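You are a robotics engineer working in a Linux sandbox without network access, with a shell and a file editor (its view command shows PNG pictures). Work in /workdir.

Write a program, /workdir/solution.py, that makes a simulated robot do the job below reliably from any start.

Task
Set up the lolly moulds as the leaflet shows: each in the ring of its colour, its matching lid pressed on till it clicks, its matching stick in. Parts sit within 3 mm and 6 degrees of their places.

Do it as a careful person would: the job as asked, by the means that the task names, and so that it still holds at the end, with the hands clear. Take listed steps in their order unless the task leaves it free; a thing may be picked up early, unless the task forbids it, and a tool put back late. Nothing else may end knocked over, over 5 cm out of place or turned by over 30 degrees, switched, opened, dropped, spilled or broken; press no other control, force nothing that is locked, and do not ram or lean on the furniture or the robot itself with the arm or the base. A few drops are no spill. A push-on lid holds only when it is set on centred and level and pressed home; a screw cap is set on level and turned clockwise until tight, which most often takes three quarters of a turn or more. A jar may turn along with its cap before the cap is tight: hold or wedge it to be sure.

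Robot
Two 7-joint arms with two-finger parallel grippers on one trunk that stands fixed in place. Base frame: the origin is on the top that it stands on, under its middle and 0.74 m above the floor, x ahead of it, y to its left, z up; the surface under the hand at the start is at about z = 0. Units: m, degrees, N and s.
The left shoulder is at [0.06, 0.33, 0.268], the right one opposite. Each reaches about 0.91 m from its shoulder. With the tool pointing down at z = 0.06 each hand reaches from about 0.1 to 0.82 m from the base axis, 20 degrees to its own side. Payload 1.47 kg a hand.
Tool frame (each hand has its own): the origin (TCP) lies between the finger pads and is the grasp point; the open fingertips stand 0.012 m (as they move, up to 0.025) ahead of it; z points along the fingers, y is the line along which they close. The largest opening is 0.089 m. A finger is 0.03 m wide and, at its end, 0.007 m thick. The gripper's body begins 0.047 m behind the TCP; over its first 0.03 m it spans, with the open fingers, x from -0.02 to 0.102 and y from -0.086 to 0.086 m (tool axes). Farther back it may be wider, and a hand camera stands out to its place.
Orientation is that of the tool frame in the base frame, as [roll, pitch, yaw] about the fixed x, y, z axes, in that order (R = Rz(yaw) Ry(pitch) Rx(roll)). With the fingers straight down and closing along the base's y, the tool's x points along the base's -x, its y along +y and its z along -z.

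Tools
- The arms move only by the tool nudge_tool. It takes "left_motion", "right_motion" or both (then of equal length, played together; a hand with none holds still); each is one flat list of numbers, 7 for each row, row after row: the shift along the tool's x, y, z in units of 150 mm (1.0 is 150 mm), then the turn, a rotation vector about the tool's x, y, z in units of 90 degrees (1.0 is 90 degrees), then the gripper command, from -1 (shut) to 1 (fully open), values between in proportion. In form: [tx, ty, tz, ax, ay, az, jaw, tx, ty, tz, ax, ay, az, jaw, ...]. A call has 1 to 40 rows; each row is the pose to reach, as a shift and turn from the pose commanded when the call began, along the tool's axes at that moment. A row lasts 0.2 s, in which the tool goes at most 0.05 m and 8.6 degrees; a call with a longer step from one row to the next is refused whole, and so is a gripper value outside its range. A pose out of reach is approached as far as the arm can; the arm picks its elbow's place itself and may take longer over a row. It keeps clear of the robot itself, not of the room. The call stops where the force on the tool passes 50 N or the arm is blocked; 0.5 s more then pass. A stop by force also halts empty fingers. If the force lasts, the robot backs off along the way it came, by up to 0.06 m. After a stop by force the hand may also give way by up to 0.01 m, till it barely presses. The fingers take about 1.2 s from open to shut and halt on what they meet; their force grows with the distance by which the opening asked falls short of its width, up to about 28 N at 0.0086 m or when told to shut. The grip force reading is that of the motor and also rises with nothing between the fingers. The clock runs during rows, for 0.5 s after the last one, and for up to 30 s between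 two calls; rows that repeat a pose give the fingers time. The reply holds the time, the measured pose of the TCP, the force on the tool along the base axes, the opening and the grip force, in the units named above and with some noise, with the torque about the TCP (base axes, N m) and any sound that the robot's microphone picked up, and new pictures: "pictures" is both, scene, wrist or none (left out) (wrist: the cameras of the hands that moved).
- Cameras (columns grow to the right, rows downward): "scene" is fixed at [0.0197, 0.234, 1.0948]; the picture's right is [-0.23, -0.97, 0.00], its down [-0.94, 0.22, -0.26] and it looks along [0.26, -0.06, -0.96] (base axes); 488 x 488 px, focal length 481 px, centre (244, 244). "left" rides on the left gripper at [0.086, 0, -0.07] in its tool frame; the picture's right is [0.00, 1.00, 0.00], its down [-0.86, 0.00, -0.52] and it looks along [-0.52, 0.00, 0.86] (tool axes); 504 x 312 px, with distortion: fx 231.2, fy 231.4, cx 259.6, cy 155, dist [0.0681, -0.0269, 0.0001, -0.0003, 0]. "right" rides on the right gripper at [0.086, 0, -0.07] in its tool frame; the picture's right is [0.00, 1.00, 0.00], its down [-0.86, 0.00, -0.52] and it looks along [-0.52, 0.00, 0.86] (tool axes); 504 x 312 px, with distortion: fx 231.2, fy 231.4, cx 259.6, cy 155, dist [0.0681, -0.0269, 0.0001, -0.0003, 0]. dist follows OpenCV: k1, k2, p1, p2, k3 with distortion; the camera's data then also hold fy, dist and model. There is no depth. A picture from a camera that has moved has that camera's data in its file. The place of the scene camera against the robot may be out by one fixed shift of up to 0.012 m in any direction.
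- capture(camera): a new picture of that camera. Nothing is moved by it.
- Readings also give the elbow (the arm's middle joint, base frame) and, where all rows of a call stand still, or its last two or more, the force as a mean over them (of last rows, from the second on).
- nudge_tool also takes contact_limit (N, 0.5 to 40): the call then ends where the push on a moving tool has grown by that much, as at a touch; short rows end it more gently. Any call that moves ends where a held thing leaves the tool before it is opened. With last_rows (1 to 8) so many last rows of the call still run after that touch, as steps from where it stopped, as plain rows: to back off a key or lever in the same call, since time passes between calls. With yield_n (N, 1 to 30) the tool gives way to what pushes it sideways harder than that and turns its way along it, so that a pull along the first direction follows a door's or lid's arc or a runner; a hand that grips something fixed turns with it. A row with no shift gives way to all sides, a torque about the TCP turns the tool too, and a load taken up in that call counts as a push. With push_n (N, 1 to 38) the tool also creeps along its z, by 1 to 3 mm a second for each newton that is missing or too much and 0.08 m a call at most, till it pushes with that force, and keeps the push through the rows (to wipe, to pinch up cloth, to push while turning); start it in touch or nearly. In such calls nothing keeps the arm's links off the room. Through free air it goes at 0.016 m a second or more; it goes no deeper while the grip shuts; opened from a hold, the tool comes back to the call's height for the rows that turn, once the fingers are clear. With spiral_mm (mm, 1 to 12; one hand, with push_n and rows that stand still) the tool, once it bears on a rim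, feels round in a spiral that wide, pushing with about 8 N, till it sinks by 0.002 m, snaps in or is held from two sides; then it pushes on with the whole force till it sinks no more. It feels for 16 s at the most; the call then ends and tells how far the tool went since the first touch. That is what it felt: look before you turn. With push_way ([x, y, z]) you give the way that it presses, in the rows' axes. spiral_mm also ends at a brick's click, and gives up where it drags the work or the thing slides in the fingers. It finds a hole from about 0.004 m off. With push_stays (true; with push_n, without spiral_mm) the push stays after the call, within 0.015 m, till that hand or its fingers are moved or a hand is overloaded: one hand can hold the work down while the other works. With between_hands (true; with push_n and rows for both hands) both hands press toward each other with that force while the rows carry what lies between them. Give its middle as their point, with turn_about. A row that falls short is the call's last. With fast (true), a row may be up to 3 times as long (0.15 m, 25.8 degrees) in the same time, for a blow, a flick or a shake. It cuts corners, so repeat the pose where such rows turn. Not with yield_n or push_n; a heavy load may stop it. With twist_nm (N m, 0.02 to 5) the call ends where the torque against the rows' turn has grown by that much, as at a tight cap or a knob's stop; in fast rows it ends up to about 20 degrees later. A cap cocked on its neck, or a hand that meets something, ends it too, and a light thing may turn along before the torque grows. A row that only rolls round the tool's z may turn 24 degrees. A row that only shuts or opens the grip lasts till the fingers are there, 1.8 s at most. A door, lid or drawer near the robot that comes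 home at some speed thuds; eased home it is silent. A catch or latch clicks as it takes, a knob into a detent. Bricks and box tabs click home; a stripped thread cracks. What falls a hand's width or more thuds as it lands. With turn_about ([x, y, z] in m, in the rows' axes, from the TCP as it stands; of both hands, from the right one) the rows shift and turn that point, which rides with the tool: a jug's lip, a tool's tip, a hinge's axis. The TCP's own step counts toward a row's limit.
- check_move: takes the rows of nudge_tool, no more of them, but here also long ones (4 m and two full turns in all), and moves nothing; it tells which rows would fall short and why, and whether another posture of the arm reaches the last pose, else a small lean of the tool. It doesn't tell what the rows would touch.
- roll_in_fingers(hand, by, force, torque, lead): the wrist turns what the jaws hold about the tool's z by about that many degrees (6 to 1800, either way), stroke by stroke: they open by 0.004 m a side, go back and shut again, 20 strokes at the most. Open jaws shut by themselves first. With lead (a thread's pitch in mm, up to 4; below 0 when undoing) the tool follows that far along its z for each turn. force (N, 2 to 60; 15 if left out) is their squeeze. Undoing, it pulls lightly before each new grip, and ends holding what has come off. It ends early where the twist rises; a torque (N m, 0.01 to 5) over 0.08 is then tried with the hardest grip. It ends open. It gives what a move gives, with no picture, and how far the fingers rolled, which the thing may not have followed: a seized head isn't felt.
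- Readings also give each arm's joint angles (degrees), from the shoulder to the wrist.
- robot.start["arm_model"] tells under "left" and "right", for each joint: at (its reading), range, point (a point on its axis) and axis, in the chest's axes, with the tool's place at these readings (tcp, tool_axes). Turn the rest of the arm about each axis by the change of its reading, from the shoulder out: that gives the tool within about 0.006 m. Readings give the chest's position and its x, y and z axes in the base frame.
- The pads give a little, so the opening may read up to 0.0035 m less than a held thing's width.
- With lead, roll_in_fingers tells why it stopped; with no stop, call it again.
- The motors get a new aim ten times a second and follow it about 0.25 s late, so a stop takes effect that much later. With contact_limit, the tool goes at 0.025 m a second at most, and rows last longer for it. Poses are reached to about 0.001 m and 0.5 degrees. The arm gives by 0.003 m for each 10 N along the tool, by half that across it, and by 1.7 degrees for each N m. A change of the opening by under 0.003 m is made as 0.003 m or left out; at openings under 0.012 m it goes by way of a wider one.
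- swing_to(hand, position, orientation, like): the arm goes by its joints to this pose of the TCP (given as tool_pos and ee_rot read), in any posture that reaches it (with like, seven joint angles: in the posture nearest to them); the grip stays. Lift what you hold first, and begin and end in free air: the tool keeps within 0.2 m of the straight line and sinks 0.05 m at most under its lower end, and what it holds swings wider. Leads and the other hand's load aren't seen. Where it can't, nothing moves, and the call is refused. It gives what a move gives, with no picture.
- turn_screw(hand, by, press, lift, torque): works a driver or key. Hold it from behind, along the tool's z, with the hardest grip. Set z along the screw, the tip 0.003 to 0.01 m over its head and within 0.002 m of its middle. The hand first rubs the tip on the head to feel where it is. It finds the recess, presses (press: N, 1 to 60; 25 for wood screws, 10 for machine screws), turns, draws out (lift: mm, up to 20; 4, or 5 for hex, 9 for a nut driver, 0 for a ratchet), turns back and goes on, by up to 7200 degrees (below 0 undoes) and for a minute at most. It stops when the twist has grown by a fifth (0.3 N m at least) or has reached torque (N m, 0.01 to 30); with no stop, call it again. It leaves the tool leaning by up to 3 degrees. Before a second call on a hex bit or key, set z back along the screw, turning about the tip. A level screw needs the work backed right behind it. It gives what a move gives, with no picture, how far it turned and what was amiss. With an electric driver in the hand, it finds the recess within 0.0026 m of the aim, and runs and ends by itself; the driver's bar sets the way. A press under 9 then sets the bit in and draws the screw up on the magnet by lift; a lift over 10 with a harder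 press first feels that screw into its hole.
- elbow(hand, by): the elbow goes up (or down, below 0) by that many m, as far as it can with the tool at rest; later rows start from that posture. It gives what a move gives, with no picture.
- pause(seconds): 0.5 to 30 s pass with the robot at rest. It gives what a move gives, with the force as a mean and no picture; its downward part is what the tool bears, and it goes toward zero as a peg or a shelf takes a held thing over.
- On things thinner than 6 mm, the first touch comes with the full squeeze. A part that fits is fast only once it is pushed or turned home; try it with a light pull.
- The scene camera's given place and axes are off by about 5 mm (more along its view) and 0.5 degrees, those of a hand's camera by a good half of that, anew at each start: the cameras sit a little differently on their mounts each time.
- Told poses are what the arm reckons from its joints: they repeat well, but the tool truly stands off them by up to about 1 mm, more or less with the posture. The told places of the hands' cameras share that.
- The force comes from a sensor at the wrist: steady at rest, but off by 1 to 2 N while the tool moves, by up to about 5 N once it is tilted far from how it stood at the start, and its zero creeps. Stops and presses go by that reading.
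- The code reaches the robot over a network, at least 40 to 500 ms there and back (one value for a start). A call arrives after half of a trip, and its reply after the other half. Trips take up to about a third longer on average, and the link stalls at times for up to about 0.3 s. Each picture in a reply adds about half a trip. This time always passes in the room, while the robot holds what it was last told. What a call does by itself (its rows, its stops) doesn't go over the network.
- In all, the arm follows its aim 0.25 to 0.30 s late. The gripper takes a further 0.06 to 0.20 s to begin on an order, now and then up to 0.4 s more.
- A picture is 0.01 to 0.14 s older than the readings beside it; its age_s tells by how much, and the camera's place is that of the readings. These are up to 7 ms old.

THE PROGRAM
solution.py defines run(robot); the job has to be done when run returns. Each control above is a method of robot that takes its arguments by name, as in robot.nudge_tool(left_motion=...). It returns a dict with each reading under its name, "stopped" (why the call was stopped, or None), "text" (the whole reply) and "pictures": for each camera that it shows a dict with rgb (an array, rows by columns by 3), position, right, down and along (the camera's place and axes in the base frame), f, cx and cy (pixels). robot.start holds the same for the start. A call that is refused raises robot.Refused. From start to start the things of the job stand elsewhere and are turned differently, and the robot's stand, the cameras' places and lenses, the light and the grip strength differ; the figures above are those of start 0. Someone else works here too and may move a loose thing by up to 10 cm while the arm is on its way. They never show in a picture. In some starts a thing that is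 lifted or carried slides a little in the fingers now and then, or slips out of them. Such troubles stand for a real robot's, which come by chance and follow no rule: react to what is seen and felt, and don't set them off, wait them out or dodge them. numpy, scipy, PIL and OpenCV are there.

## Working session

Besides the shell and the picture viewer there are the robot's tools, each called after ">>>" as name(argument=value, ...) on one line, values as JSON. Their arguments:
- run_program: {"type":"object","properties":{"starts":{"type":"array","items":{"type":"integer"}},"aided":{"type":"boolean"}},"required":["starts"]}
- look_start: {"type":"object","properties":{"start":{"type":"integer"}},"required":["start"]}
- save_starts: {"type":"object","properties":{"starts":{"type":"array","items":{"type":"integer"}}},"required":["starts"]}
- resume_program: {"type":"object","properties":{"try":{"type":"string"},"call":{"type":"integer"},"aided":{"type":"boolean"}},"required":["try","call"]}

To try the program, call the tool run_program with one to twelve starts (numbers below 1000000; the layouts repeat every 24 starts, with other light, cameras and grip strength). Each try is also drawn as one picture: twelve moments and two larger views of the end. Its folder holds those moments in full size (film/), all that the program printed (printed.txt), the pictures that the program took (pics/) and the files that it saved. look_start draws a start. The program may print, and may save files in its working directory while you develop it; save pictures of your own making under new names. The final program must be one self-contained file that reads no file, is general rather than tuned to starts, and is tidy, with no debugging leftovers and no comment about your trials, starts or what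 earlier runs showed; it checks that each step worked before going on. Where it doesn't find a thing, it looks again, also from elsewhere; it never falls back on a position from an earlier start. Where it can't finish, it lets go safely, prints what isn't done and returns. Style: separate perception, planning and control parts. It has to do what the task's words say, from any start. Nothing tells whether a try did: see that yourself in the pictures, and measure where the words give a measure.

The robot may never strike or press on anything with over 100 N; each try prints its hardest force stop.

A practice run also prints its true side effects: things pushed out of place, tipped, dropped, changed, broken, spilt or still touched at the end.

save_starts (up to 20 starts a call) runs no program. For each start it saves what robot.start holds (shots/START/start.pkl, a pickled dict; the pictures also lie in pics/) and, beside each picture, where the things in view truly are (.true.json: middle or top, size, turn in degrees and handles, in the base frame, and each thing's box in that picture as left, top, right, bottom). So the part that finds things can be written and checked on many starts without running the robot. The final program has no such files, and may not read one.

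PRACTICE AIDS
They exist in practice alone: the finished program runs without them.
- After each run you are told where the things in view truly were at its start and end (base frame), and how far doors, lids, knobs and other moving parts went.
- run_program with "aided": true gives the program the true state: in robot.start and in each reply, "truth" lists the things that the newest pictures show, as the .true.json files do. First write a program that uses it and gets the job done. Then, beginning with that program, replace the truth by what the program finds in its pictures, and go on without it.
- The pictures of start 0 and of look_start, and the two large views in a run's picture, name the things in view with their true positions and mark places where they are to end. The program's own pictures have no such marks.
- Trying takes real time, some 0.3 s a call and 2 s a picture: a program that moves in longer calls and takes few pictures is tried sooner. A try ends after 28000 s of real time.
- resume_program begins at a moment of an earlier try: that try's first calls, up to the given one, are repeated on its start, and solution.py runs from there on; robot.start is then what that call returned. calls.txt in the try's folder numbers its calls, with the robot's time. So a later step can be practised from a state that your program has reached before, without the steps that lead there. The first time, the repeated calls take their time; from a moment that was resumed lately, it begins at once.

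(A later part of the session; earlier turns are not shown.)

```bash
cd /workdir && wc -l src/*.py && cat src/10_model.py
```

```text
  390 src/10_model.py
  615 src/20_perception.py
  339 src/30_planning.py
  107 src/40_control.py
  299 src/50_job.py
 1750 total
"""Sets up the lolly mould set: moulds into their rings, lids pressed on, sticks in.

The file has five parts: the model of the things and the robot, perception, planning, control,
and the job that ties them together. Lengths are in m; angles are in radians unless named degrees.
"""
import heapq
from collections import namedtuple
from dataclasses import dataclass, field
from itertools import combinations, product

import cv2
import numpy as np
from scipy.spatial.transform import Rotation

# ======================================================================================
# Model: the things, the room and the robot
# ======================================================================================

UP = np.array([0.0, 0.0, 1.0])
HANDS = ("left", "right")
HUES = {"red": 2, "orange": 25, "yellow": 48, "green": 130, "blue": 215, "purple": 275}
COLOURS = tuple(HUES)

# A shape is a solid of revolution: convex pieces, each a list of (height over the foot, radius).
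Shape = namedtuple("Shape", "name pieces")
MOULD = Shape("mould", (((0.0, 0.015), (0.075, 0.021)),))
LID = Shape("lid", (((0.0, 0.024), (0.014, 0.024)), ((0.014, 0.008), (0.024, 0.008))))
STICK = Shape("stick", (((0.0, 0.001), (0.005, 0.003), (0.066, 0.003)),
                        ((0.066, 0.010), (0.069, 0.010)),
                        ((0.069, 0.0065), (0.096, 0.0065), (0.099, 0.004))))
MOULD_TOP = Shape("mould", (((0.035, 0.0178), (0.075, 0.021)),))
STICK_HEAD = Shape("stick", STICK.pieces[1:])
RING = Shape("ring", (((0.0, 0.029),),))
WHOLE = {"mould": MOULD, "lid": LID, "stick": STICK}
SHOWN_AT_FIRST = {"ring": RING, "stick": STICK_HEAD, "mould": MOULD, "lid": LID}
SHOWN_SEATED = {"mould": MOULD_TOP, "lid": LID, "stick": STICK_HEAD}
SEATED_ON = {"mould": "ring", "lid": "mould", "stick": "lid"}

RING_HOLE = 0.021
RING_PITCH = 0.068
STAND_SIZE = np.array([0.212, 0.144, 0.041])
HOLDER_SIZE = np.array([0.244, 0.060, 0.080])
HOLDER_RAIL = 0.034
LEAFLET_WIDTH = 0.42
LEAFLET_HEIGHT = 0.265
LEAFLET_LEAN = 0.5
REST_HEIGHT = {"mould": 0.0, "lid": 0.0, "stick": 0.014, "ring": STAND_SIZE[2]}
SEAT_HEIGHT = {"mould": 0.006, "lid": 0.071, "stick": 0.029}
MOUTH_HEIGHT = {"mould": 0.041, "lid": 0.081, "stick": 0.095}

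UPPER_ARM = np.array([0.0525, 0.0, 0.293])
FOREARM = np.array([-0.0775, 0.0, 0.3426])
WRIST = np.array([-0.076, 0.0, 0.2468])
TOOL_AT_ZERO = np.diag([-1.0, -1.0, 1.0])
FULL_OPENING = 0.089

# Capsules (link, end, end, radius) of the right arm at zero angles, from its shoulder.
LINK_CAPSULES = (
    (0, (0, 0, -0.25), (0, 0, -0.05), 0.048), (1, (0, 0, 0), (0, 0.05, 0), 0.052),
    (2, (0, 0.082, 0), (0, 0.082, 0.11), 0.050), (2, (0, 0.04, 0.12), (0, 0, 0.12), 0.050),
    (2, (0, 0, 0.16), (0, 0, 0.20), 0.048), (3, (0.015, 0.012, 0.24), (0.0525, 0.012, 0.293), 0.048),
    (4, (0.0525, -0.03, 0.293), (0.0525, -0.076, 0.293), 0.049),
    (4, (0.015, -0.076, 0.335), (-0.025, -0.076, 0.38), 0.047),
    (4, (-0.025, -0.04, 0.385), (-0.025, 0, 0.39), 0.045), (4, (-0.025, 0, 0.44), (-0.025, 0, 0.49), 0.043),
    (5, (-0.025, -0.025, 0.53), (-0.025, -0.06, 0.57), 0.038),
    (5, (-0.025, -0.06, 0.60), (-0.025, -0.06, 0.636), 0.038),
    (6, (-0.025, 0, 0.636), (-0.101, 0, 0.636), 0.044), (6, (-0.101, 0, 0.67), (-0.101, 0, 0.71), 0.042))
MAST_CAPSULES = (((0, 0, 0.02), (0, 0, 0.05), 0.052), ((0, 0, 0.11), (-0.25, 0, 0.85), 0.022))


def log(*words):  # DEV
    pass  # DEV
def other(hand):
    return HANDS[1 - HANDS.index(hand)]


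def unit(vector):
    return vector / np.linalg.norm(vector, axis=-1, keepdims=True)


def turn(vector):
    """The rotation matrix of a rotation vector."""
    return Rotation.from_rotvec(vector).as_matrix()


def about(axis, angles):
    """Rotation matrices about the y axis (1) or the z axis (2) for an array of angles."""
    angles = np.asarray(angles, float)
    i, j = (axis + 1) % 3, (axis + 2) % 3
    matrices = np.zeros(angles.shape + (3, 3))
    matrices[..., axis, axis] = 1
    matrices[..., i, i] = matrices[..., j, j] = np.cos(angles)
    matrices[..., j, i] = np.sin(angles)
    matrices[..., i, j] = -np.sin(angles)
    return matrices


def shortest_turn(start, end):
    """The least rotation that takes one unit vector to another."""
    cross = np.cross(start, end)
    sine = np.linalg.norm(cross)
    if sine < 1e-9:
        return np.eye(3) if start @ end > 0 else turn(np.pi * unit(np.cross(start, [0.6, 0.8, 0.1])))
    return turn(cross / sine * np.arctan2(sine, start @ end))


def angle_between(a, b):
    return float(np.arccos(np.clip(a @ b, -1, 1)))


def beads(start, end, spacing):
    """Points from start to end, at most the spacing apart."""
    start, end = np.array(start, float), np.array(end, float)
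    return np.linspace(start, end, int(np.ceil(np.linalg.norm(end - start) / spacing)) + 1)


def fingertip_reach(opening):
    """How far the fingertips stand ahead of the TCP: the fingers swing on 55 mm links."""
    return np.sqrt(0.055 ** 2 - (opening / 2 - 0.009) ** 2) - 0.0297


@dataclass
class Pose:
    position: np.ndarray
    axes: np.ndarray

    def shifted(self, shift):
        return Pose(self.position + shift, self.axes)

    def inverse(self):
        return Pose(-self.axes.T @ self.position, self.axes.T)


@dataclass
class Body:
    """A round coloured thing: the middle of its foot and the way of its axis."""
    shape: Shape
    colour: str
    foot: np.ndarray
    axis: np.ndarray = field(default_factory=UP.copy)

    @property
    def name(self):
        return self.shape.name

    @property
    def key(self):
        return self.name, self.colour

    @property
    def height(self):
        return self.shape.pieces[-1][-1][0]

    @property
    def middle(self):
        return self.at((self.shape.pieces[0][0][0] + self.height) / 2)

    @property
    def tilt(self):
        return angle_between(self.axis, UP)

    @property
    def lowest(self):
        return np.vstack(self.rims())[:, 2].min()

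    def at(self, height):
        return self.foot + height * self.axis

    def carried(self, pose):
        """The body as seen from outside a frame with that pose."""
        return Body(self.shape, self.colour, pose.position + pose.axes @ self.foot, pose.axes @ self.axis)

    def placed(self, foot, axis=UP):
        return Body(self.shape, self.colour, np.array(foot, float), np.array(axis, float))

    def shown_as(self, shape):
        return Body(shape, self.colour, self.foot, self.axis)

    def rims(self, count=40):
        """Points on the circles that bound each convex piece."""
        angles = np.linspace(0, 2 * np.pi, count, endpoint=False)
        circle = np.column_stack([np.cos(angles), np.sin(angles)]) @ shortest_turn(UP, self.axis)[:, :2].T
        return [np.vstack([self.at(height) + radius * circle for height, radius in piece])
                for piece in self.shape.pieces]

    def spheres(self):
        """Small spheres (x, y, z, radius) that cover the body's surface."""
        points = [beads(a, b, 0.015) for rim in self.rims(8) for a, b in zip(rim[:8], rim[-8:])]
        return np.column_stack([np.vstack(points), np.full(sum(map(len, points)), 0.002)])


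Box = namedtuple("Box", "frame half")


def box_distance(points, box):
    outside = np.abs((points - box.frame.position) @ box.frame.axes) - box.half
    return np.linalg.norm(np.maximum(outside, 0), axis=-1) + np.minimum(outside.max(-1), 0)


def row_frame(points):
    """The middle of some points on the table, and axes with x along their longest way."""
    points = np.array(points)[:, :2]
    way = np.linalg.svd(points - points.mean(0))[2][0]
    return Pose(np.append(points.mean(0), 0.0), about(2, np.arctan2(way[1], way[0])))


class World:
    """What is known of the room. Until they are measured, wall and leaflet are taken to be close."""

    def __init__(self):
        self.bodies = {}
        self.seated = set()
        self.slots = {}
        self.strays = {}
        self.wall = -0.46
        self.leaflet = Pose(np.array([0.45, 0.0, 0.0]), np.eye(3))
        self.leaflet_width = 2.0

    def put(self, *bodies):
        self.bodies.update((body.key, body) for body in bodies)

    def lose(self, body):
        """Notes that a part has left its known place, and must be looked for near it."""
        self.bodies.pop(body.key, None)
        self.seated.discard(body.key)
        self.strays[body.key] = body.middle

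    def rings(self):
        return [body for body in self.bodies.values() if body.shape is RING]

    def note_slot(self, stick):
        """Notes where a stick stands in the holder. If it stands elsewhere than before, so does the holder."""
        shift = stick.foot - self.slots.setdefault(stick.colour, stick.foot)
        for colour in self.slots if np.linalg.norm(shift) > 0.01 else [stick.colour]:
            self.slots[colour] = self.slots[colour] + shift

    def stand(self):
        """The rings and all that sits in them."""
        return self.rings() + [self.bodies[key] for key in self.seated]

    def loose(self):
        return [body for key, body in self.bodies.items() if body.shape is not RING and key not in self.seated]

    def missing(self):
        return [(name, colour) for name in SHOWN_AT_FIRST for colour in COLOURS if (name, colour) not in self.bodies]

    def seat(self, part):
        """The part where it belongs: in its ring, or on the part of the step before."""
        base = self.bodies[SEATED_ON[part.name], part.colour]
        return part.placed(np.append(base.foot[:2], SEAT_HEIGHT[part.name]))

    def furniture(self):
        """The stand and the stick holder, as boxes that are mirrored in the table."""
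        boxes = []
        if self.rings():
            boxes.append(Box(row_frame([ring.foot for ring in self.rings()]), STAND_SIZE * [0.5, 0.5, 1]))
        if len(self.slots) > 1:
            frame = row_frame(list(self.slots.values()))
            boxes.append(Box(frame, np.array([HOLDER_SIZE[0] / 2, HOLDER_RAIL / 2, HOLDER_SIZE[2]])))
            boxes.append(Box(frame, np.array([HOLDER_SIZE[0] / 2, HOLDER_SIZE[1] / 2, 0.012])))
        return boxes

    def leaflet_distance(self, points):
        x, y, z = np.moveaxis((points - self.leaflet.position) @ self.leaflet.axes, -1, 0)
        return np.max([(LEAFLET_LEAN * z - x) / np.hypot(1, LEAFLET_LEAN), np.abs(y) - self.leaflet_width / 2,
                       z - LEAFLET_HEIGHT], 0)


def hand_spheres(opening):
    """Spheres (x, y, z, radius) in the tool frame that cover the gripper and its camera."""
    tip, half = fingertip_reach(opening), opening / 2
    side = [(x, half + 0.004 + back / 12, tip - 0.004 - back, 0.0045 + back / 12)
            for x in (-0.011, 0, 0.011) for back in (0, 0.012, 0.024)]
    side += [(x, half + out, tip - back, 0.012)
             for x in (-0.007, 0.007) for out, back in ((0.011, 0.045), (0.027, 0.062))]
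    side += [(0, half / 2 + 0.033, -0.062, 0.018), (0, 0.04, -0.09, 0.022),
             (0, 0.018, -0.077, 0.030), (0, 0.014, -0.11, 0.039)]
    middle = [(0, 0, -0.15, 0.042), (0.086, 0, -0.073, 0.025), (0.058, 0, -0.1, 0.015), (-0.04, 0, -0.165, 0.013)]
    return np.vstack([side, np.array(side) * [1, -1, 1, 1], middle])


class Arm:
    """The kinematics of one arm, for arrays of postures. The left arm mirrors the right one."""

    def __init__(self, hand, model, chest):
        self.side = 1.0 if hand == "right" else -1.0
        self.signs = np.array([self.side, 1] * 3 + [self.side])
        self.shoulder = np.array(chest) + model["point"][0]
        self.low, self.high = np.radians(model["range"]).T
        spheres = [(link, *point * [1, self.side, 1], radius)
                   for link, a, b, radius in LINK_CAPSULES for point in beads(a, b, 0.045)]
        self.links = np.array([sphere[0] for sphere in spheres])
        self.centres = np.array([sphere[1:4] for sphere in spheres])
        self.radii = np.array([sphere[4] for sphere in spheres])
        wrist = UPPER_ARM + FOREARM
        self.pivots = np.array([[0, 0, 0]] * 3 + [UPPER_ARM, wrist, wrist, wrist + WRIST])

    def frames(self, postures):
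        """Each link's rotation and shift from its place at zero angles."""
        axes = [np.tile(np.eye(3), (len(postures), 1, 1))]
        shifts = [np.tile(self.shoulder, (len(postures), 1))]
        for joint, pivot in enumerate(self.pivots):
            axes.append(axes[-1] @ about(1 if joint % 2 else 2, postures[:, joint] * self.signs[joint]))
            shifts.append(shifts[-1] + (axes[-2] - axes[-1]) @ pivot)
        return np.stack(axes, 1), np.stack(shifts, 1)

    def tools(self, postures):
        axes, shifts = self.frames(postures)
        return axes[:, 7] @ self.pivots[6] + shifts[:, 7], axes[:, 7] @ TOOL_AT_ZERO

    def tool(self, posture):
        positions, axes = self.tools(posture[None])
        return Pose(positions[0], axes[0])

    def link_centres(self, postures):
        axes, shifts = self.frames(postures)
        return np.einsum("nsij,sj->nsi", axes[:, self.links], self.centres) + shifts[:, self.links]

    def spheres(self, posture, opening):
        """Spheres (x, y, z, radius) that cover the arm and its hand."""
        tool, hand = self.tool(posture), hand_spheres(opening)
        hand[:, :3] = tool.position + hand[:, :3] @ tool.axes.T
        return np.vstack([np.column_stack([self.link_centres(posture[None])[0], self.radii]), hand])

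    def alike(self, one, another):
        """Whether two postures put the elbow, the forearm and the tool at nearly the same places."""
        pair = np.array([one, another])
        positions, axes = self.tools(pair)
        return (np.linalg.norm(np.subtract(*self.link_centres(pair)), axis=1)[self.links > 2].max() < 0.035
                and np.linalg.norm(np.subtract(*positions)) < 0.005 and np.abs(np.subtract(*axes)).max() < 0.03)

    def room_in_joints(self, postures):
        return np.minimum(postures - self.low, self.high - postures).min(-1)

    def solutions(self, positions, axes):
        """Postures within the joint ranges for some tool poses, and the pose that each belongs to.

        With the last joint fixed, the wrist's middle is known and the rest follows in closed form.
        """
        last = np.radians(np.arange(-168, 169, 4.0))
        owner = np.repeat(np.arange(len(positions)), len(last))
        q7 = np.tile(last, len(positions))
        hand = axes[owner] @ TOOL_AT_ZERO @ about(2, -q7)
        wrist = positions[owner] - hand @ WRIST - self.shoulder
        upper, fore = np.linalg.norm(UPPER_ARM), np.linalg.norm(FOREARM)
        bend = ((wrist ** 2).sum(1) - upper ** 2 - fore ** 2) / (2 * upper * fore)
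        q4 = np.arccos(np.clip(bend, -1, 1)) + angle_between(UPPER_ARM / upper, FOREARM / fore)
        from_forearm = about(1, -q4) @ UPPER_ARM + FOREARM
        from_hand = np.einsum("nji,nj->ni", hand, wrist)
        lean = from_forearm[:, 2] / np.hypot(from_hand[:, 0], from_hand[:, 2])
        exists = (np.abs(bend) < 0.985) & (np.abs(lean) < 1)
        postures = []
        for flip in (1, -1):
            q6 = flip * np.arccos(np.clip(lean, -1, 1)) - np.arctan2(from_hand[:, 0], from_hand[:, 2])
            seen = np.einsum("nij,nj->ni", about(1, q6), from_hand)
            q5 = np.arctan2(0, from_forearm[:, 0]) - np.arctan2(seen[:, 1], seen[:, 0])
            top = hand @ about(1, -q6) @ about(2, -q5) @ about(1, -q4)
            for back in (1, -1):
                q1 = np.arctan2(back * top[:, 1, 2], back * top[:, 0, 2])
                q2 = back * np.arccos(np.clip(top[:, 2, 2], -1, 1))
                q3 = np.arctan2(back * top[:, 2, 1], -back * top[:, 2, 0])
                postures.append(np.column_stack([q1, q2, q3, q4, q5, q6, q7]))
        postures = np.vstack(postures) * self.signs
        postures = (postures - self.low) % (2 * np.pi) + self.low
        good = np.tile(exists, 4) & (self.room_in_joints(postures) > np.radians(4))
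        return postures[good], np.tile(owner, 4)[good]

    def follow(self, postures, positions, axes, rounds=3):
        """The postures that the least joint motion leads to near tool poses, and how far they miss."""
        for _ in range(rounds):
            links, shifts = self.frames(postures)
            pivots = np.einsum("njab,jb->nja", links[:, 1:], self.pivots) + shifts[:, 1:]
            ways = np.stack([links[:, j + 1, :, 1 if j % 2 else 2] * self.signs[j] for j in range(7)], 1)
            jacobian = np.concatenate([np.cross(ways, pivots[:, 6:] - pivots), ways], 2)
            off = Rotation.from_matrix(axes @ (links[:, 7] @ TOOL_AT_ZERO).transpose(0, 2, 1)).as_rotvec()
            error = np.hstack([positions - pivots[:, 6], off])
            normal = jacobian.transpose(0, 2, 1) @ jacobian + 1e-5 * np.eye(6)
            step = (jacobian @ np.linalg.solve(normal, error[..., None]))[..., 0]
            postures = postures + step / np.maximum(1, np.abs(step).max(1, keepdims=True) / 0.4)
        return postures, np.linalg.norm(self.tools(postures)[0] - positions, axis=1)


def wrist_family(postures):
    """0 for a wrist that is bent the usual way, else 1 or -1 by the way that the forearm is rolled over."""
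    return np.where(postures[..., 5] > np.radians(-15), 0, np.sign(postures[..., 4]))


MAST = np.array([(*point, radius) for a, b, radius in MAST_CAPSULES for point in beads(a, b, 0.025)])
MAST_PLATE = Box(Pose(np.array([-0.025, 0.0, 0.104]), np.eye(3)), np.array([0.098, 0.026, 0.011]))
```

```bash
cd /workdir && cat src/20_perception.py
```

```text
# ======================================================================================
# Perception: finding the things in the hand cameras' pictures
# ======================================================================================

TABLE_TINT = np.array([1.06, 1.01, 0.93])
# For each colour: how far the hue may lie under and over its own, and the saturations at which
# patches are cut out. Glare pales the colours, and the wooden holder is a pale orange.
COLOUR_LIMITS = {"red": (24, 11, (0.25, 0.42)), "orange": (12, 11, (0.33, 0.5, 0.64)),
                 "yellow": (12, 22, (0.33, 0.5)), "green": (42, 42, (0.17, 0.32)),
                 "blue": (28, 25, (0.22, 0.4)), "purple": (30, 38, (0.17, 0.3))}
MAP_CELL = 0.005
MAP_X, MAP_Y = np.arange(0.0, 0.85, MAP_CELL), np.arange(-0.9, 0.9, MAP_CELL)
ON_TABLE = np.array([[1, 0, 0, 0, 0, 0], [0, 1, 0, 0, 0, 0]]) * 0.02
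TURNING_ON_TABLE = np.vstack([ON_TABLE, [0, 0, 0, 0, 0, 0.2]])
IN_FINGERS = np.diag([0.001, 0.0005, 0.004, 0.01, 0.04, 0.0])[:5]
ANYHOW = np.diag([0.005] * 3 + [0.15] * 3)

Edges = namedtuple("Edges", "points pulls misses expected")
NO_EDGES = Edges(np.zeros((0, 3)), np.zeros((0, 3)), np.zeros(0), 0)
Fit = namedtuple("Fit", "bodies support count")


class Camera:
    """What is learnt about a hand camera: its colour cast and how it truly sits on its mount."""

    def __init__(self, picture):
        pixels = picture["rgb"][:180].reshape(-1, 3).astype(float)
        bright = pixels.max(1)
        plain = pixels[(pixels.min(1) > 0.66 * bright) & (bright > 70)]
        table = np.median(plain, 0) if len(plain) > 1000 else TABLE_TINT
        self.gains = TABLE_TINT * table.mean() / table
        self.shift = np.zeros(3)
        self.twist = np.zeros(3)
        self.calibrated = False


class View:
    """One picture, sorted into the six colours, with the places that the robot hides."""

    def __init__(self, picture, camera, tool, opening, robot_spheres):
        self.camera, self.tool = camera, tool
        self.told_position = np.array(picture["position"], float)
        self.told_axes = Rotation.from_matrix(
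            np.column_stack([picture["right"], picture["down"], picture["along"]])).as_matrix()
        self.focal = np.array([picture["f"], picture.get("fy", picture["f"])])
        self.centre = np.array([picture["cx"], picture["cy"]])
        self.distortion = np.array(picture.get("dist", np.zeros(5)), float)
        self.size = np.array(picture["rgb"].shape[1::-1])
        self.recalibrate()
        self.rgb = cv2.GaussianBlur((picture["rgb"] * camera.gains).astype(np.float32), (0, 0), 0.7)
        self.strengths = colour_strengths(self.rgb)
        self.hidden = self._hidden(opening, robot_spheres)

    def recalibrate(self):
        self.position = self.told_position + self.told_axes @ self.camera.shift
        self.axes = self.told_axes @ turn(self.camera.twist)

    def project(self, points):
        local = (points - self.position) @ self.axes
        flat = local[..., :2] / np.maximum(local[..., 2:], 1e-3)
        x, y = flat[..., 0], flat[..., 1]
        k1, k2, p1, p2, k3 = self.distortion
        r2 = np.minimum(x * x + y * y, 2.2)
        tangential = np.stack([2 * p1 * x * y + p2 * (r2 + 2 * x * x), p1 * (r2 + 2 * y * y) + 2 * p2 * x * y], -1)
        bent = flat * (1 + r2 * (k1 + r2 * (k2 + r2 * k3)))[..., None] + np.clip(tangential, -0.01, 0.01)
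        return np.clip(bent * self.focal + self.centre, -4000, 4000)

    def rays(self, pixels):
        matrix = np.array([[self.focal[0], 0, self.centre[0]], [0, self.focal[1], self.centre[1]], [0, 0, 1]])
        flat = cv2.undistortPoints(np.array(pixels, float).reshape(-1, 1, 2), matrix, self.distortion)[:, 0]
        return unit(np.column_stack([flat, np.ones(len(flat))]) @ self.axes.T)

    def at_height(self, pixel, height):
        """The point at that height which a pixel shows, or None if it looks too flat or upward."""
        ray = self.rays(pixel)[0]
        if ray[2] > -0.25 or height > self.position[2] - 0.03:
            return None
        return self.position + ray * (height - self.position[2]) / ray[2]

    def faces(self, points):
        return (points - self.position) @ self.axes[:, 2] > 0.04

    def frames(self, body):
        """Whether some of the body may be in the picture."""
        return self.faces(body.middle) and (np.abs(self.project(body.middle) - self.centre) < self.centre + 25).all()

    def sample(self, image, pixels):
        pixels = np.atleast_3d(pixels.T).T.astype(np.float32)
        return cv2.remap(image, pixels[..., 0], pixels[..., 1], cv2.INTER_LINEAR, borderMode=cv2.BORDER_REPLICATE)

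    def shows(self, pixels, hidden=None):
        """Which pixels lie in the picture and are not hidden."""
        hidden = self.hidden if hidden is None else hidden
        inside = ((pixels > 3) & (pixels < self.size - 4)).all(-1)
        whole = np.clip(np.round(pixels).astype(int), 0, self.size - 1)
        return inside & (hidden[whole[..., 1], whole[..., 0]] == 0)

    def paint(self, canvas, points, value=1, grow=0):
        """Fills the convex outline of some points."""
        hull = cv2.convexHull(np.round(self.project(points) * 16).astype(np.int32))
        cv2.fillConvexPoly(canvas, hull, value, cv2.LINE_8, 4)
        if grow:
            cv2.polylines(canvas, [hull], True, value, 2 * grow, cv2.LINE_8, 4)

    def silhouette(self, body):
        canvas = np.zeros_like(self.hidden)
        for rim in body.rims(24):
            self.paint(canvas, rim)
        if body.shape is RING:
            self.paint(canvas, body.foot + (body.rims(24)[0] - body.foot) * RING_HOLE / RING.pieces[0][0][1], 0)
        return canvas

    def hidden_by(self, bodies):
        canvas = self.hidden.copy()
        for body in bodies:
            if self.faces(body.middle):
                for rim in body.rims(16):
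                    self.paint(canvas, rim, grow=3)
        return canvas

    def hidden_for(self, body, world):
        """Where the body's outline cannot show: behind nearer things, or against its own colour."""
        ray = body.middle - self.position
        covers = []
        for other in world.bodies.values():
            to_other = other.middle - self.position
            in_line = np.linalg.norm(np.cross(to_other, unit(ray))) < 0.12
            if in_line and other.key != body.key and (other.colour == body.colour or to_other @ to_other < ray @ ray):
                covers.append(other)
        canvas = self.hidden_by(covers)
        for box in world.furniture():
            if (body.middle[2] < box.half[2] - 0.005
                    and box_distance(beads(body.middle, self.position, 0.02), box).min() < 0.025):
                corners = np.array([(x, y, z) for x in (-1, 1) for y in (-1, 1) for z in (0, 1)]) * box.half
                self.paint(canvas, box.frame.position + corners @ box.frame.axes.T, grow=2)
        return canvas

    def _hidden(self, opening, robot_spheres):
        canvas = np.zeros(self.size[::-1], np.uint8)
        tip, half = fingertip_reach(opening), opening / 2
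        outline = ((0, 0.008), (0.03, 0.013), (0.042, 0.024), (0.06, 0.04), (0.075, 0.042))
        for side in (1, -1):
            for pair in zip(outline, outline[1:]):
                corners = np.array([(x, side * (half + y), tip - back)
                                    for back, thick in pair for x in (-0.016, 0.016) for y in (0, thick)])
                self.paint(canvas, self.tool.position + corners @ self.tool.axes.T,
                           grow=3 if self.camera.calibrated else 12)
        ball = unit(np.array([p for p in np.ndindex(3, 3, 3) if p != (1, 1, 1)]) - 1.0)
        for *centre, radius in robot_spheres:
            if (centre - self.position) @ self.axes[:, 2] > radius + 0.01:
                self.paint(canvas, centre + 1.1 * radius * ball)
        return canvas


def colour_strengths(rgb):
    """For each colour, the saturation of the pixels that have its hue."""
    hue, saturation, value = cv2.split(cv2.cvtColor(rgb / 255, cv2.COLOR_RGB2HSV))
    saturation *= np.minimum(1, value / 0.1)
    strengths = {}
    for colour, (under, over, _) in COLOUR_LIMITS.items():
        off = (hue - HUES[colour] + 180) % 360 - 180
        strengths[colour] = saturation * np.clip(0.5 + np.minimum(off + under, over - off) / 4, 0, 1)
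    return strengths


def outline(view, body):
    """Points on the body's silhouette, about two pixels apart, with their outward normals."""
    rims = body.rims()
    flats = [view.project(rim).astype(np.float32) for rim in rims]
    hulls = [cv2.convexHull(flat, returnPoints=False)[:, 0] for flat in flats]
    points, normals = [], []
    for piece, (rim, flat, hull) in enumerate(zip(rims, flats, hulls)):
        loop = np.append(hull, hull[0])
        sides = np.diff(flat[loop], axis=0)
        along = np.append(0, np.cumsum(np.linalg.norm(sides, axis=1) + 1e-6))
        marks = np.arange(0, along[-1], max(2.0, along[-1] / 160))
        spots = np.column_stack([np.interp(marks, along, rim[loop, k]) for k in range(3)])
        side = sides[np.searchsorted(along, marks, side="right") - 1]
        outward = unit(side[:, ::-1] * [1, -1] + 1e-9)
        pixels = view.project(spots)
        outward *= np.sign(((pixels - flat[hull].mean(0)) * outward).sum(1))[:, None]
        free = np.ones(len(spots), bool)
        for other in set(range(len(rims))) - {piece}:
            free &= [cv2.pointPolygonTest(flats[other][hulls[other]], tuple(pixel), True) < -1.5 for pixel in pixels]
        points.append(spots[free])
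        normals.append(outward[free])
    return np.vstack(points), np.vstack(normals)


def trace(view, body, reach, hidden):
    """Looks up to `reach` pixels across the body's expected outline for the edge of its colour.

    Gives the outline's points with an edge, how a shift of each moves its pixel across the outline,
    the edges' distances in pixels, and the number of points that should have been in sight.
    """
    points, normals = outline(view, body)
    pixels = view.project(points)
    seen = view.shows(pixels, hidden) & view.shows(pixels + 2 * normals, hidden)
    if not seen.any():
        return NO_EDGES
    points, normals, pixels = points[seen], normals[seen], pixels[seen]
    steps = np.arange(-reach - 3, reach + 3.1, 0.5)
    sums = np.cumsum(view.sample(view.strengths[body.colour], pixels[:, None] + steps[:, None] * normals[:, None]), 1)
    falls = (2 * sums[:, 6:-6] - sums[:, :-12] - sums[:, 12:]) / 6
    offsets = steps[6:-6] + 0.25
    best = np.argmax(np.minimum(falls, 0.2 + 0.3 * falls) - 0.08 * np.abs(offsets) / reach, 1)
    coarse = offsets[best]
    near = np.arange(-2.5, 2.6, 0.5)
    colours = view.sample(view.rgb, pixels[:, None] + (coarse[:, None] + near)[..., None] * normals[:, None])
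    chroma = colours - colours.mean(2, keepdims=True)
    contrast = chroma[:, :2].mean(1) - chroma[:, -2:].mean(1)
    slope = -np.diff(np.einsum("nsc,nc->ns", chroma, contrast), axis=1)
    weights = np.maximum(slope - 0.4 * slope.max(1, keepdims=True), 0) + 1e-9
    misses = coarse + weights @ (near[:-1] + 0.25) / weights.sum(1)
    good = ((falls[np.arange(len(best)), best] > 0.11) & (np.linalg.norm(contrast, axis=1) > 7)
            & view.shows(pixels + misses[:, None] * normals, hidden))
    moved = view.project(points[:, None] + 1e-5 * np.eye(3)) - pixels[:, None]
    pulls = np.einsum("nkp,np->nk", moved, normals) / 1e-5
    return Edges(points[good], pulls[good], misses[good], len(points))


def robust_step(design, misses, so_far, scale):
    """Solves design @ step = misses, with outliers faded out and unit priors on so_far + step."""
    step = np.zeros(design.shape[1])
    for _ in range(6):
        weighted = design.T / (1 + ((misses - design @ step) / scale) ** 2) / 0.7 ** 2
        step = np.linalg.solve(weighted @ design + np.eye(len(step)), weighted @ misses - so_far)
    return step


def twist_rows(edges, pivot):
    return np.hstack([edges.pulls, np.cross(edges.points - pivot, edges.pulls)])


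def twisted(bodies, twist, pivot):
    axes = turn(twist[3:])
    return [body.carried(Pose(pivot + twist[:3] - axes @ pivot, axes)) for body in bodies]


def sight_lines(views, bodies, world):
    """For each picture that may show one of the bodies: the view, the body's index and what hides it."""
    return [(view, index, view.hidden_for(body, world))
            for view in views for index, body in enumerate(bodies) if view.frames(body)]


def trace_all(lines, bodies, reach):
    found = [NO_EDGES] + [trace(view, bodies[index], reach, hidden) for view, index, hidden in lines]
    return Edges(*(np.concatenate(column) for column in list(zip(*found))[:3]), sum(e.expected for e in found))


def refine(views, bodies, freedoms, world, reaches=(14, 7, 3, 2), pivot=None, blur=0.15):
    """Moves bodies, as one, so that their outlines fit the pictures.

    Each row of freedoms is a shift and a turn about the pivot, of the size that is likely.
    The blur is by how many pixels all outlines may be swollen.
    The support is the share of the outline in sight that has an edge on it.
    """
    pivot = np.mean([body.middle for body in bodies], 0) if pivot is None else pivot
    lines = sight_lines(views, bodies, world)
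    amounts = np.zeros(len(freedoms) + 1)
    fitted, support, count = bodies, 0.0, 0
    for reach in reaches:
        edges = trace_all(lines, fitted, reach)
        if len(edges.misses) < 8:
            return Fit(bodies, 0.0, 0)
        swell = np.full(len(edges.misses), blur)
        design = np.column_stack([twist_rows(edges, pivot + amounts[:-1] @ freedoms[:, :3]) @ freedoms.T, swell])
        misses = edges.misses - swell * amounts[-1]
        step = robust_step(design, misses, amounts, reach / 4)
        amounts += step
        fitted = twisted(bodies, amounts[:-1] @ freedoms, pivot)
        count = int((np.abs(misses - design @ step) < 1.0).sum())
        support = count / edges.expected
    return Fit(fitted, support, count)


def calibrate(camera, views, world):
    """Finds how the camera sits on its mount, and where things stand, from pictures at several turns of the hand."""
    spread = np.array([0.004] * 3 + [0.008] * 3)
    groups = [world.stand()] + [[part] for part in world.loose()]
    lines = [[sight_lines([view], group, world) for view in views] for group in groups]
    for reach in (10, 5, 3, 2):
        design, misses = [], []
        pivots = [np.mean([body.middle for body in group], 0) for group in groups]
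        for index, group in enumerate(groups):
            for view, seen in zip(views, lines[index]):
                edges = trace_all(seen, group, reach)
                rows = np.zeros((len(edges.misses), 7 + 3 * len(groups)))
                mount = twist_rows(edges, view.position).reshape(-1, 3) @ view.told_axes
                rows[:, :6], rows[:, 6] = -spread * mount.reshape(-1, 6), 0.3
                rows[:, 7 + 3 * index:10 + 3 * index] = twist_rows(edges, pivots[index]) @ TURNING_ON_TABLE.T
< truncated lines 293-339 >
...den).mean()
    return body, (shown & blob).sum() / (shown | blob).sum() * min(1.0, 0.4 + 0.75 * in_sight)


def resting(name, colour):
    """The thing as it stands before the job, somewhere on the table, as far as it can be seen."""
    return Body(SHOWN_AT_FIRST[name], colour, REST_HEIGHT[name] * UP)


def colour_share(view, body, world):
    """The share of the body's silhouette that has its colour, or None if it is mostly out of sight."""
    if not view.frames(body):
        return None
    hidden = view.hidden_for(body, world)
    if view.shows(view.project(np.vstack(body.rims(12))), hidden).mean() < 0.7:
        return None
    shown = (view.silhouette(body) > 0) & (hidden == 0)
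    return (view.strengths[body.colour][shown] > COLOUR_LIMITS[body.colour][2][0]).mean() if shown.sum() > 60 else None


def on_table(view, point, world):
    """Whether something seen there can be a thing on the table, rather than a drawing in the leaflet."""
    x, y, z = point
    return (-0.25 < x < 0.78 and abs(y) < 0.9 and -0.01 < z < 0.15
            and world.leaflet_distance(beads(view.position, point, 0.01)).min() > 0)


def find(views, models, world):
    """Of some upright things of one colour, the one that the pictures bear out best, at its place; or None."""
    colour, sightings = models[0].colour, []
    for index, view in enumerate(views):
        hidden = hidden_by_kin(view, colour, world)
        for level in COLOUR_LIMITS[colour][2]:
            for (blob, middle), model in product(blobs(view, colour, hidden, level), models):
                body, overlap = match_blob(view, blob, middle, model, hidden)
                if overlap > 0.55 and on_table(view, body.middle, world):
                    sightings.append((overlap, index, body))
    best, most = None, 0.2
    for own, _, body in sightings:
        evidence = 0.01 * own
        for index, view in enumerate(views):
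            overlaps = [overlap for overlap, where, same in sightings if where == index
                        and same.shape is body.shape and np.linalg.norm(same.foot - body.foot) < 0.015]
            if overlaps:
                evidence += max(overlaps) - 0.55
            else:
                share = colour_share(view, body, world)
                evidence -= 0.12 if share is not None and share < 0.3 else 0.0
        if evidence > most:
            best, most = body, evidence
    return best


def stand_rings(sighted):
    """Snaps six sighted rings to the stand's grid; None if they do not form it."""
    if any(ring is None for ring in sighted):
        return None
    frame = row_frame([ring.foot for ring in sighted])
    local = (np.array([ring.foot for ring in sighted]) - frame.position) @ frame.axes
    grid = np.column_stack([np.round(local[:, 0] / RING_PITCH) * RING_PITCH,
                            np.sign(local[:, 1]) * RING_PITCH / 2, np.full(len(local), STAND_SIZE[2])])
    if np.abs(grid - local).max() > 0.012 or len(set(map(tuple, grid))) < len(sighted):
        return None
    return [ring.placed(frame.position + frame.axes @ spot) for ring, spot in zip(sighted, grid)]


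def take_stock(views, world):
    """Looks in the pictures for all that is missing and stands upright."""
    if not world.rings():
        world.put(*stand_rings([find(views, [resting("ring", colour)], world) for colour in COLOURS]) or ())
    for colour in COLOURS:
        models = [resting(name, colour) for name in WHOLE if (name, colour) not in world.bodies]
        while models and (body := find(views, models, world)):
            models = [model for model in models if model.shape is not body.shape]
            world.put(body)
            if body.shape is STICK_HEAD:
                world.note_slot(body)
            log('found', body.key, (body.foot * 1000).round(), len(views))  # DEV


def review(view, world, held):
    """Brings the places of the loose parts up to date with a picture; True if one is seen to have moved."""
    parts = [part for part in world.loose() if part.key != held]
    for part in parts:
        share = colour_share(view, part, world)
        if share is not None and share < 0.55:
            log('gone', part.key, (part.foot * 1000).round(), round(share, 2))  # DEV
            world.lose(part)
    take_stock([view], world)
    return any(np.linalg.norm(world.bodies.get(part.key, part).foot - part.foot) > 0.008 for part in parts)


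def crossings(views, patches, world):
    """The points over the table where the sight lines to patches in two pictures meet."""
    lines = [(view, view.rays(middle)[0]) for view, found in zip(views, patches) for _, middle in found]
    points = []
    for (one, ray), (another, other_ray) in combinations(lines, 2):
        if one is not another and angle_between(ray, other_ray) > 0.15:
            far = np.linalg.lstsq(np.column_stack([ray, -other_ray]), another.position - one.position, rcond=None)[0]
            near, other_near = one.position + far[0] * ray, another.position + far[1] * other_ray
            point = (near + other_near) / 2
            if (np.linalg.norm(near - other_near) < 0.02 and on_table(one, point, world)
                    and all(np.linalg.norm(point - known) > 0.025 for known in points)):
                points.append(point)
    return points


def probes(views, patches, body, world):
    """Sight lines through the patches near a body and through a band round them.

    Gives their origins, their ways and weights that add up to 1 inside the patches and to -1 outside.
    """
    origins, ways, signs = [np.zeros((0, 3))], [np.zeros((0, 3))], []
    for view, found in zip(views, patches):
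        mask = np.zeros_like(view.hidden)
        for blob, middle in found:
            if np.linalg.norm(np.cross(body.middle - view.position, view.rays(middle)[0])) < 0.055:
                mask |= blob
        if mask.any():
            away = cv2.distanceTransform(1 - mask, cv2.DIST_L2, 3)
            for sign, area in ((1, mask), (-1, (away > 1) & (away < 7) & (view.hidden_for(body, world) == 0))):
                pixels = np.argwhere(area)[:, ::-1]
                pixels = pixels[np.random.default_rng(0).permutation(len(pixels))[:130]]
                if len(pixels):
                    origins.append(np.tile(view.position, (len(pixels), 1)))
                    ways.append(view.rays(pixels))
                    signs += [sign] * len(pixels)
    signs = np.array(signs)
    return np.vstack(origins), np.vstack(ways), signs / np.where(signs > 0, (signs > 0).sum(), (signs < 0).sum())


def pierced(shape, feet, axes, origins, ways):
    """For each pose of a shape, which of some lines pass through it."""
    slope = axes @ ways.T + 1e-9
    start = axes @ origins.T - (feet * axes).sum(1)[:, None]
    along = (origins * ways).sum(1) - feet @ ways.T
    square = (origins ** 2).sum(1) - 2 * feet @ origins.T + (feet ** 2).sum(1)[:, None]
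    nearest = start + slope * (start * slope - along) / np.maximum(1 - slope ** 2, 1e-9)
    inside = np.zeros(slope.shape, bool)
    for piece in shape.pieces:
        heights, radii = np.array(piece).T
        height = np.clip(nearest, heights[0], heights[-1])
        far = (height - start) / slope
        inside |= square + far * (2 * along + far) - height ** 2 < np.interp(height, heights, radii) ** 2
    return inside


def fit_anyhow(body, origins, ways, weights):
    """The pose near the body's middle that fills the patches best, by ever finer random trials, with its score."""
    random, half = np.random.default_rng(0), body.height / 2
    middles = body.middle + 0.006 * random.normal(size=(1200, 3))
    axes = unit(random.normal(size=(1200, 3)))
    if body.name == "stick":
        middles -= 0.018 * axes
    for spread in 0.7 ** np.arange(9):
        scores = pierced(body.shape, middles - half * axes, axes, origins, ways) @ weights
        best = np.argsort(-scores)[:30]
        fitted, score = body.placed(middles[best[0]] - half * axes[best[0]], axes[best[0]]), scores[best[0]]
        steps = spread * random.normal(size=(2, 420, 3)) * (np.arange(420) >= 30)[:, None]
        middles, axes = np.tile(middles[best], (14, 1)) + 0.005 * steps[0], unit(np.tile(axes[best], (14, 1)) + 0.25 * steps[1])
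    return fitted, score


def neck_shows(views, lid):
    """Whether the dark hole of a lid's neck is where this pose has it."""
    ratios = []
    for view in views:
        spots = np.vstack([lid.at(lid.height), lid.at(0.014) + 0.7 * (lid.rims(12)[0][:12] - lid.foot)])
        if view.faces(spots).all() and view.shows(view.project(spots)).all():
            brightness = view.sample(view.rgb, view.project(spots)).sum(-1).ravel()
            ratios.append(brightness[0] / (np.median(brightness[1:]) + 1))
    log('neck', np.round(ratios, 2))  # DEV
    return bool(ratios) and np.median(ratios) < 0.62


def facing(views, lid):
    """A lid's outline is alike from both sides; the hole in its neck tells which side is up."""
    turned = lid.placed(lid.at(0.014), -lid.axis)
    upper, lower = (lid, turned) if lid.axis[2] > 0 else (turned, lid)
    if abs(lid.axis[2]) < 0.5:
        return lid
    return upper if neck_shows(views, upper) else lower


def find_anyhow(views, key, world):
    """A part in whatever pose it has come to rest, from pictures taken at several places; or None."""
    name, colour = key
    upright = find(views, [resting(name, colour)], world)
    if upright is not None:
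        fit = refine(views, [upright], ON_TABLE, world)
        log('upright', key, (fit.bodies[0].foot * 1000).round(), round(fit.support, 2), fit.count)  # DEV
        if fit.support > 0.8:
            return fit.bodies[0]
    model, best, most = Body(WHOLE[name], colour, np.zeros(3)), None, 0.6
    for level in COLOUR_LIMITS[colour][2]:
        patches = [blobs(view, colour, hidden_by_kin(view, colour, world), level) for view in views]
        for point in crossings(views, patches, world)[:6]:
            body = model.placed(point - model.middle)
            body, score = fit_anyhow(body, *probes(views, patches, body, world))
            log('anyhow', key, level, (body.middle * 1000).round(), round(np.degrees(body.tilt)), round(score, 2))  # DEV
            if score > most:
                best, most = body, score
    if best is not None:
        best = refine(views, [best], ANYHOW, world, (4, 2, 2)).bodies[0]
        best = facing(views, best) if name == "lid" else best
        best = best.placed(best.middle - best.height / 2 * UP) if best.tilt < 0.06 else best
        best = best.placed(best.foot - best.lowest * UP, best.axis) if best.lowest < 0.003 else best
        log('fallen', key, (best.middle * 1000).round(1), best.axis.round(2), round(np.degrees(best.tilt)))  # DEV
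    return best


def find_stand(views, world):
    """Moves the stand to where the colours of its rings, moulds and lids show best, up to a hand's length away."""
    middle = np.mean([ring.foot for ring in world.rings()], 0)
    steps, yaws = np.arange(-0.12, 0.121, 0.008), np.radians(np.arange(-36, 37, 6))
    trials = np.array([(x, y, 0, 0, 0, yaw) for x, y, yaw in product(steps, steps, yaws)])
    scores = np.zeros(len(trials))
    for colour in COLOURS:
        top = world.bodies[next((name, colour) for name in ("lid", "mould", "ring")
                                if name == "ring" or (name, colour) in world.seated)]
        centre = top.at(top.shape.pieces[0][-1][0])
        points = centre + 0.85 * (top.rims(8)[0][-8:] - centre) - middle
        points = points @ about(2, trials[:, 5]).transpose(0, 2, 1) + middle + trials[:, None, :3]
        for view in views:
            pixels = view.project(points)
            strengths = view.sample(cv2.blur(view.strengths[colour], (5, 5)), pixels)
            scores += (np.minimum(strengths, 0.4) * view.shows(pixels)).mean(1)
    fit = refine(views, twisted(world.stand(), trials[scores.argmax()], middle), TURNING_ON_TABLE, world, (10, 5, 2))
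    log('stand search', (trials[scores.argmax()] * 1000).round(), round(fit.support, 2), fit.count)  # DEV
    if fit.support > 0.6:
        world.put(*fit.bodies)


def table_map(views):
    """A grid on the table's plane: near 1 where a picture shows bare table, 0 where all show something
    else, and NaN out of sight. The table has a warmer tint than the wall, the floor and the leaflet.
    """
    grid = np.stack(np.meshgrid(MAP_X, MAP_Y, 0.0, indexing="ij"), -1)[:, :, 0]
    cells = np.full(grid.shape[:2], np.nan)
    for view in views:
        pixels = view.project(grid)
        rgb = view.sample(cv2.GaussianBlur(view.rgb, (0, 0), 1.5), pixels)
        warmth = (rgb[..., 0] + rgb[..., 1] - 2 * rgb[..., 2]) / (rgb.sum(-1) + 1)
        in_sight = view.shows(pixels) & view.faces(grid)
        warmth = cv2.morphologyEx(np.where(in_sight & (warmth < 0.2), warmth, -1), cv2.MORPH_OPEN, np.ones((5, 5)))
        middle = warmth[np.ix_((MAP_X > 0.15) & (MAP_X < 0.5), np.abs(MAP_Y) < 0.42)]
        if (middle > -1).sum() > 500:
            bare = np.clip(1 + (warmth - np.percentile(middle[middle > -1], 65)) / 0.045, 0, 1)
            cells = np.fmax(cells, np.where(in_sight, bare, np.nan))
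    return cells


def measure_room(views, world):
    """Places the wall at the table's right edge, and the leaflet where it covers the table."""
    cells = table_map(views)
    table = (cells[(MAP_X > 0.1) & (MAP_X < 0.7)] > 0.5).sum(0) > 15
    world.wall = MAP_Y[~table & (MAP_Y < -0.3)].max(initial=MAP_Y[0])
    along = np.linspace(-1, 1, 21) * (LEAFLET_WIDTH / 2 - 0.005)
    inside = [(depth, y) for depth in (0.005, 0.015) for y in along]
    inside += [(depth, y) for depth in (0.07, 0.1, 0.13) for y in along[4:-4]]
    outside = [(depth, y) for depth in (-0.005, -0.015) for y in along]
    outside += [(depth, side * (LEAFLET_WIDTH / 2 + 0.012)) for depth in (0.0, 0.01, 0.02) for side in (1, -1)]
    best = 0.4
    for yaw in np.radians(np.arange(-20, 21, 2)):
        kernel = np.zeros((121, 121), np.float32)
        for points, sign in ((outside, 1), (inside, -1)):
            spots = np.round(np.array(points) @ about(2, yaw)[:2, :2].T / MAP_CELL).astype(int) + 60
            np.add.at(kernel, tuple(spots.T), sign / len(points))
        scores = cv2.filter2D(np.nan_to_num(cells, nan=0.5), -1, kernel) * ((MAP_X > 0.35) & (MAP_X < 0.68))[:, None]
        if scores.max() > best:
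            best = scores.max()
            row, column = np.unravel_index(scores.argmax(), scores.shape)
            frame = Pose(np.array([MAP_X[row], MAP_Y[column], 0.0]), about(2, yaw))
            likely = MAP_Y[(scores > best - 0.04).any(0)] - MAP_Y[column]
            world.leaflet = frame.shifted(frame.axes[:, 1] * (likely[0] + likely[-1]) / 2)
            world.leaflet_width = LEAFLET_WIDTH + likely[-1] - likely[0]
    log('room', round(world.wall, 3), world.leaflet.position.round(3), round(np.degrees(np.arcsin(world.leaflet.axes[1, 0]))), round(float(best), 2), round(world.leaflet_width, 3))  # DEV
```

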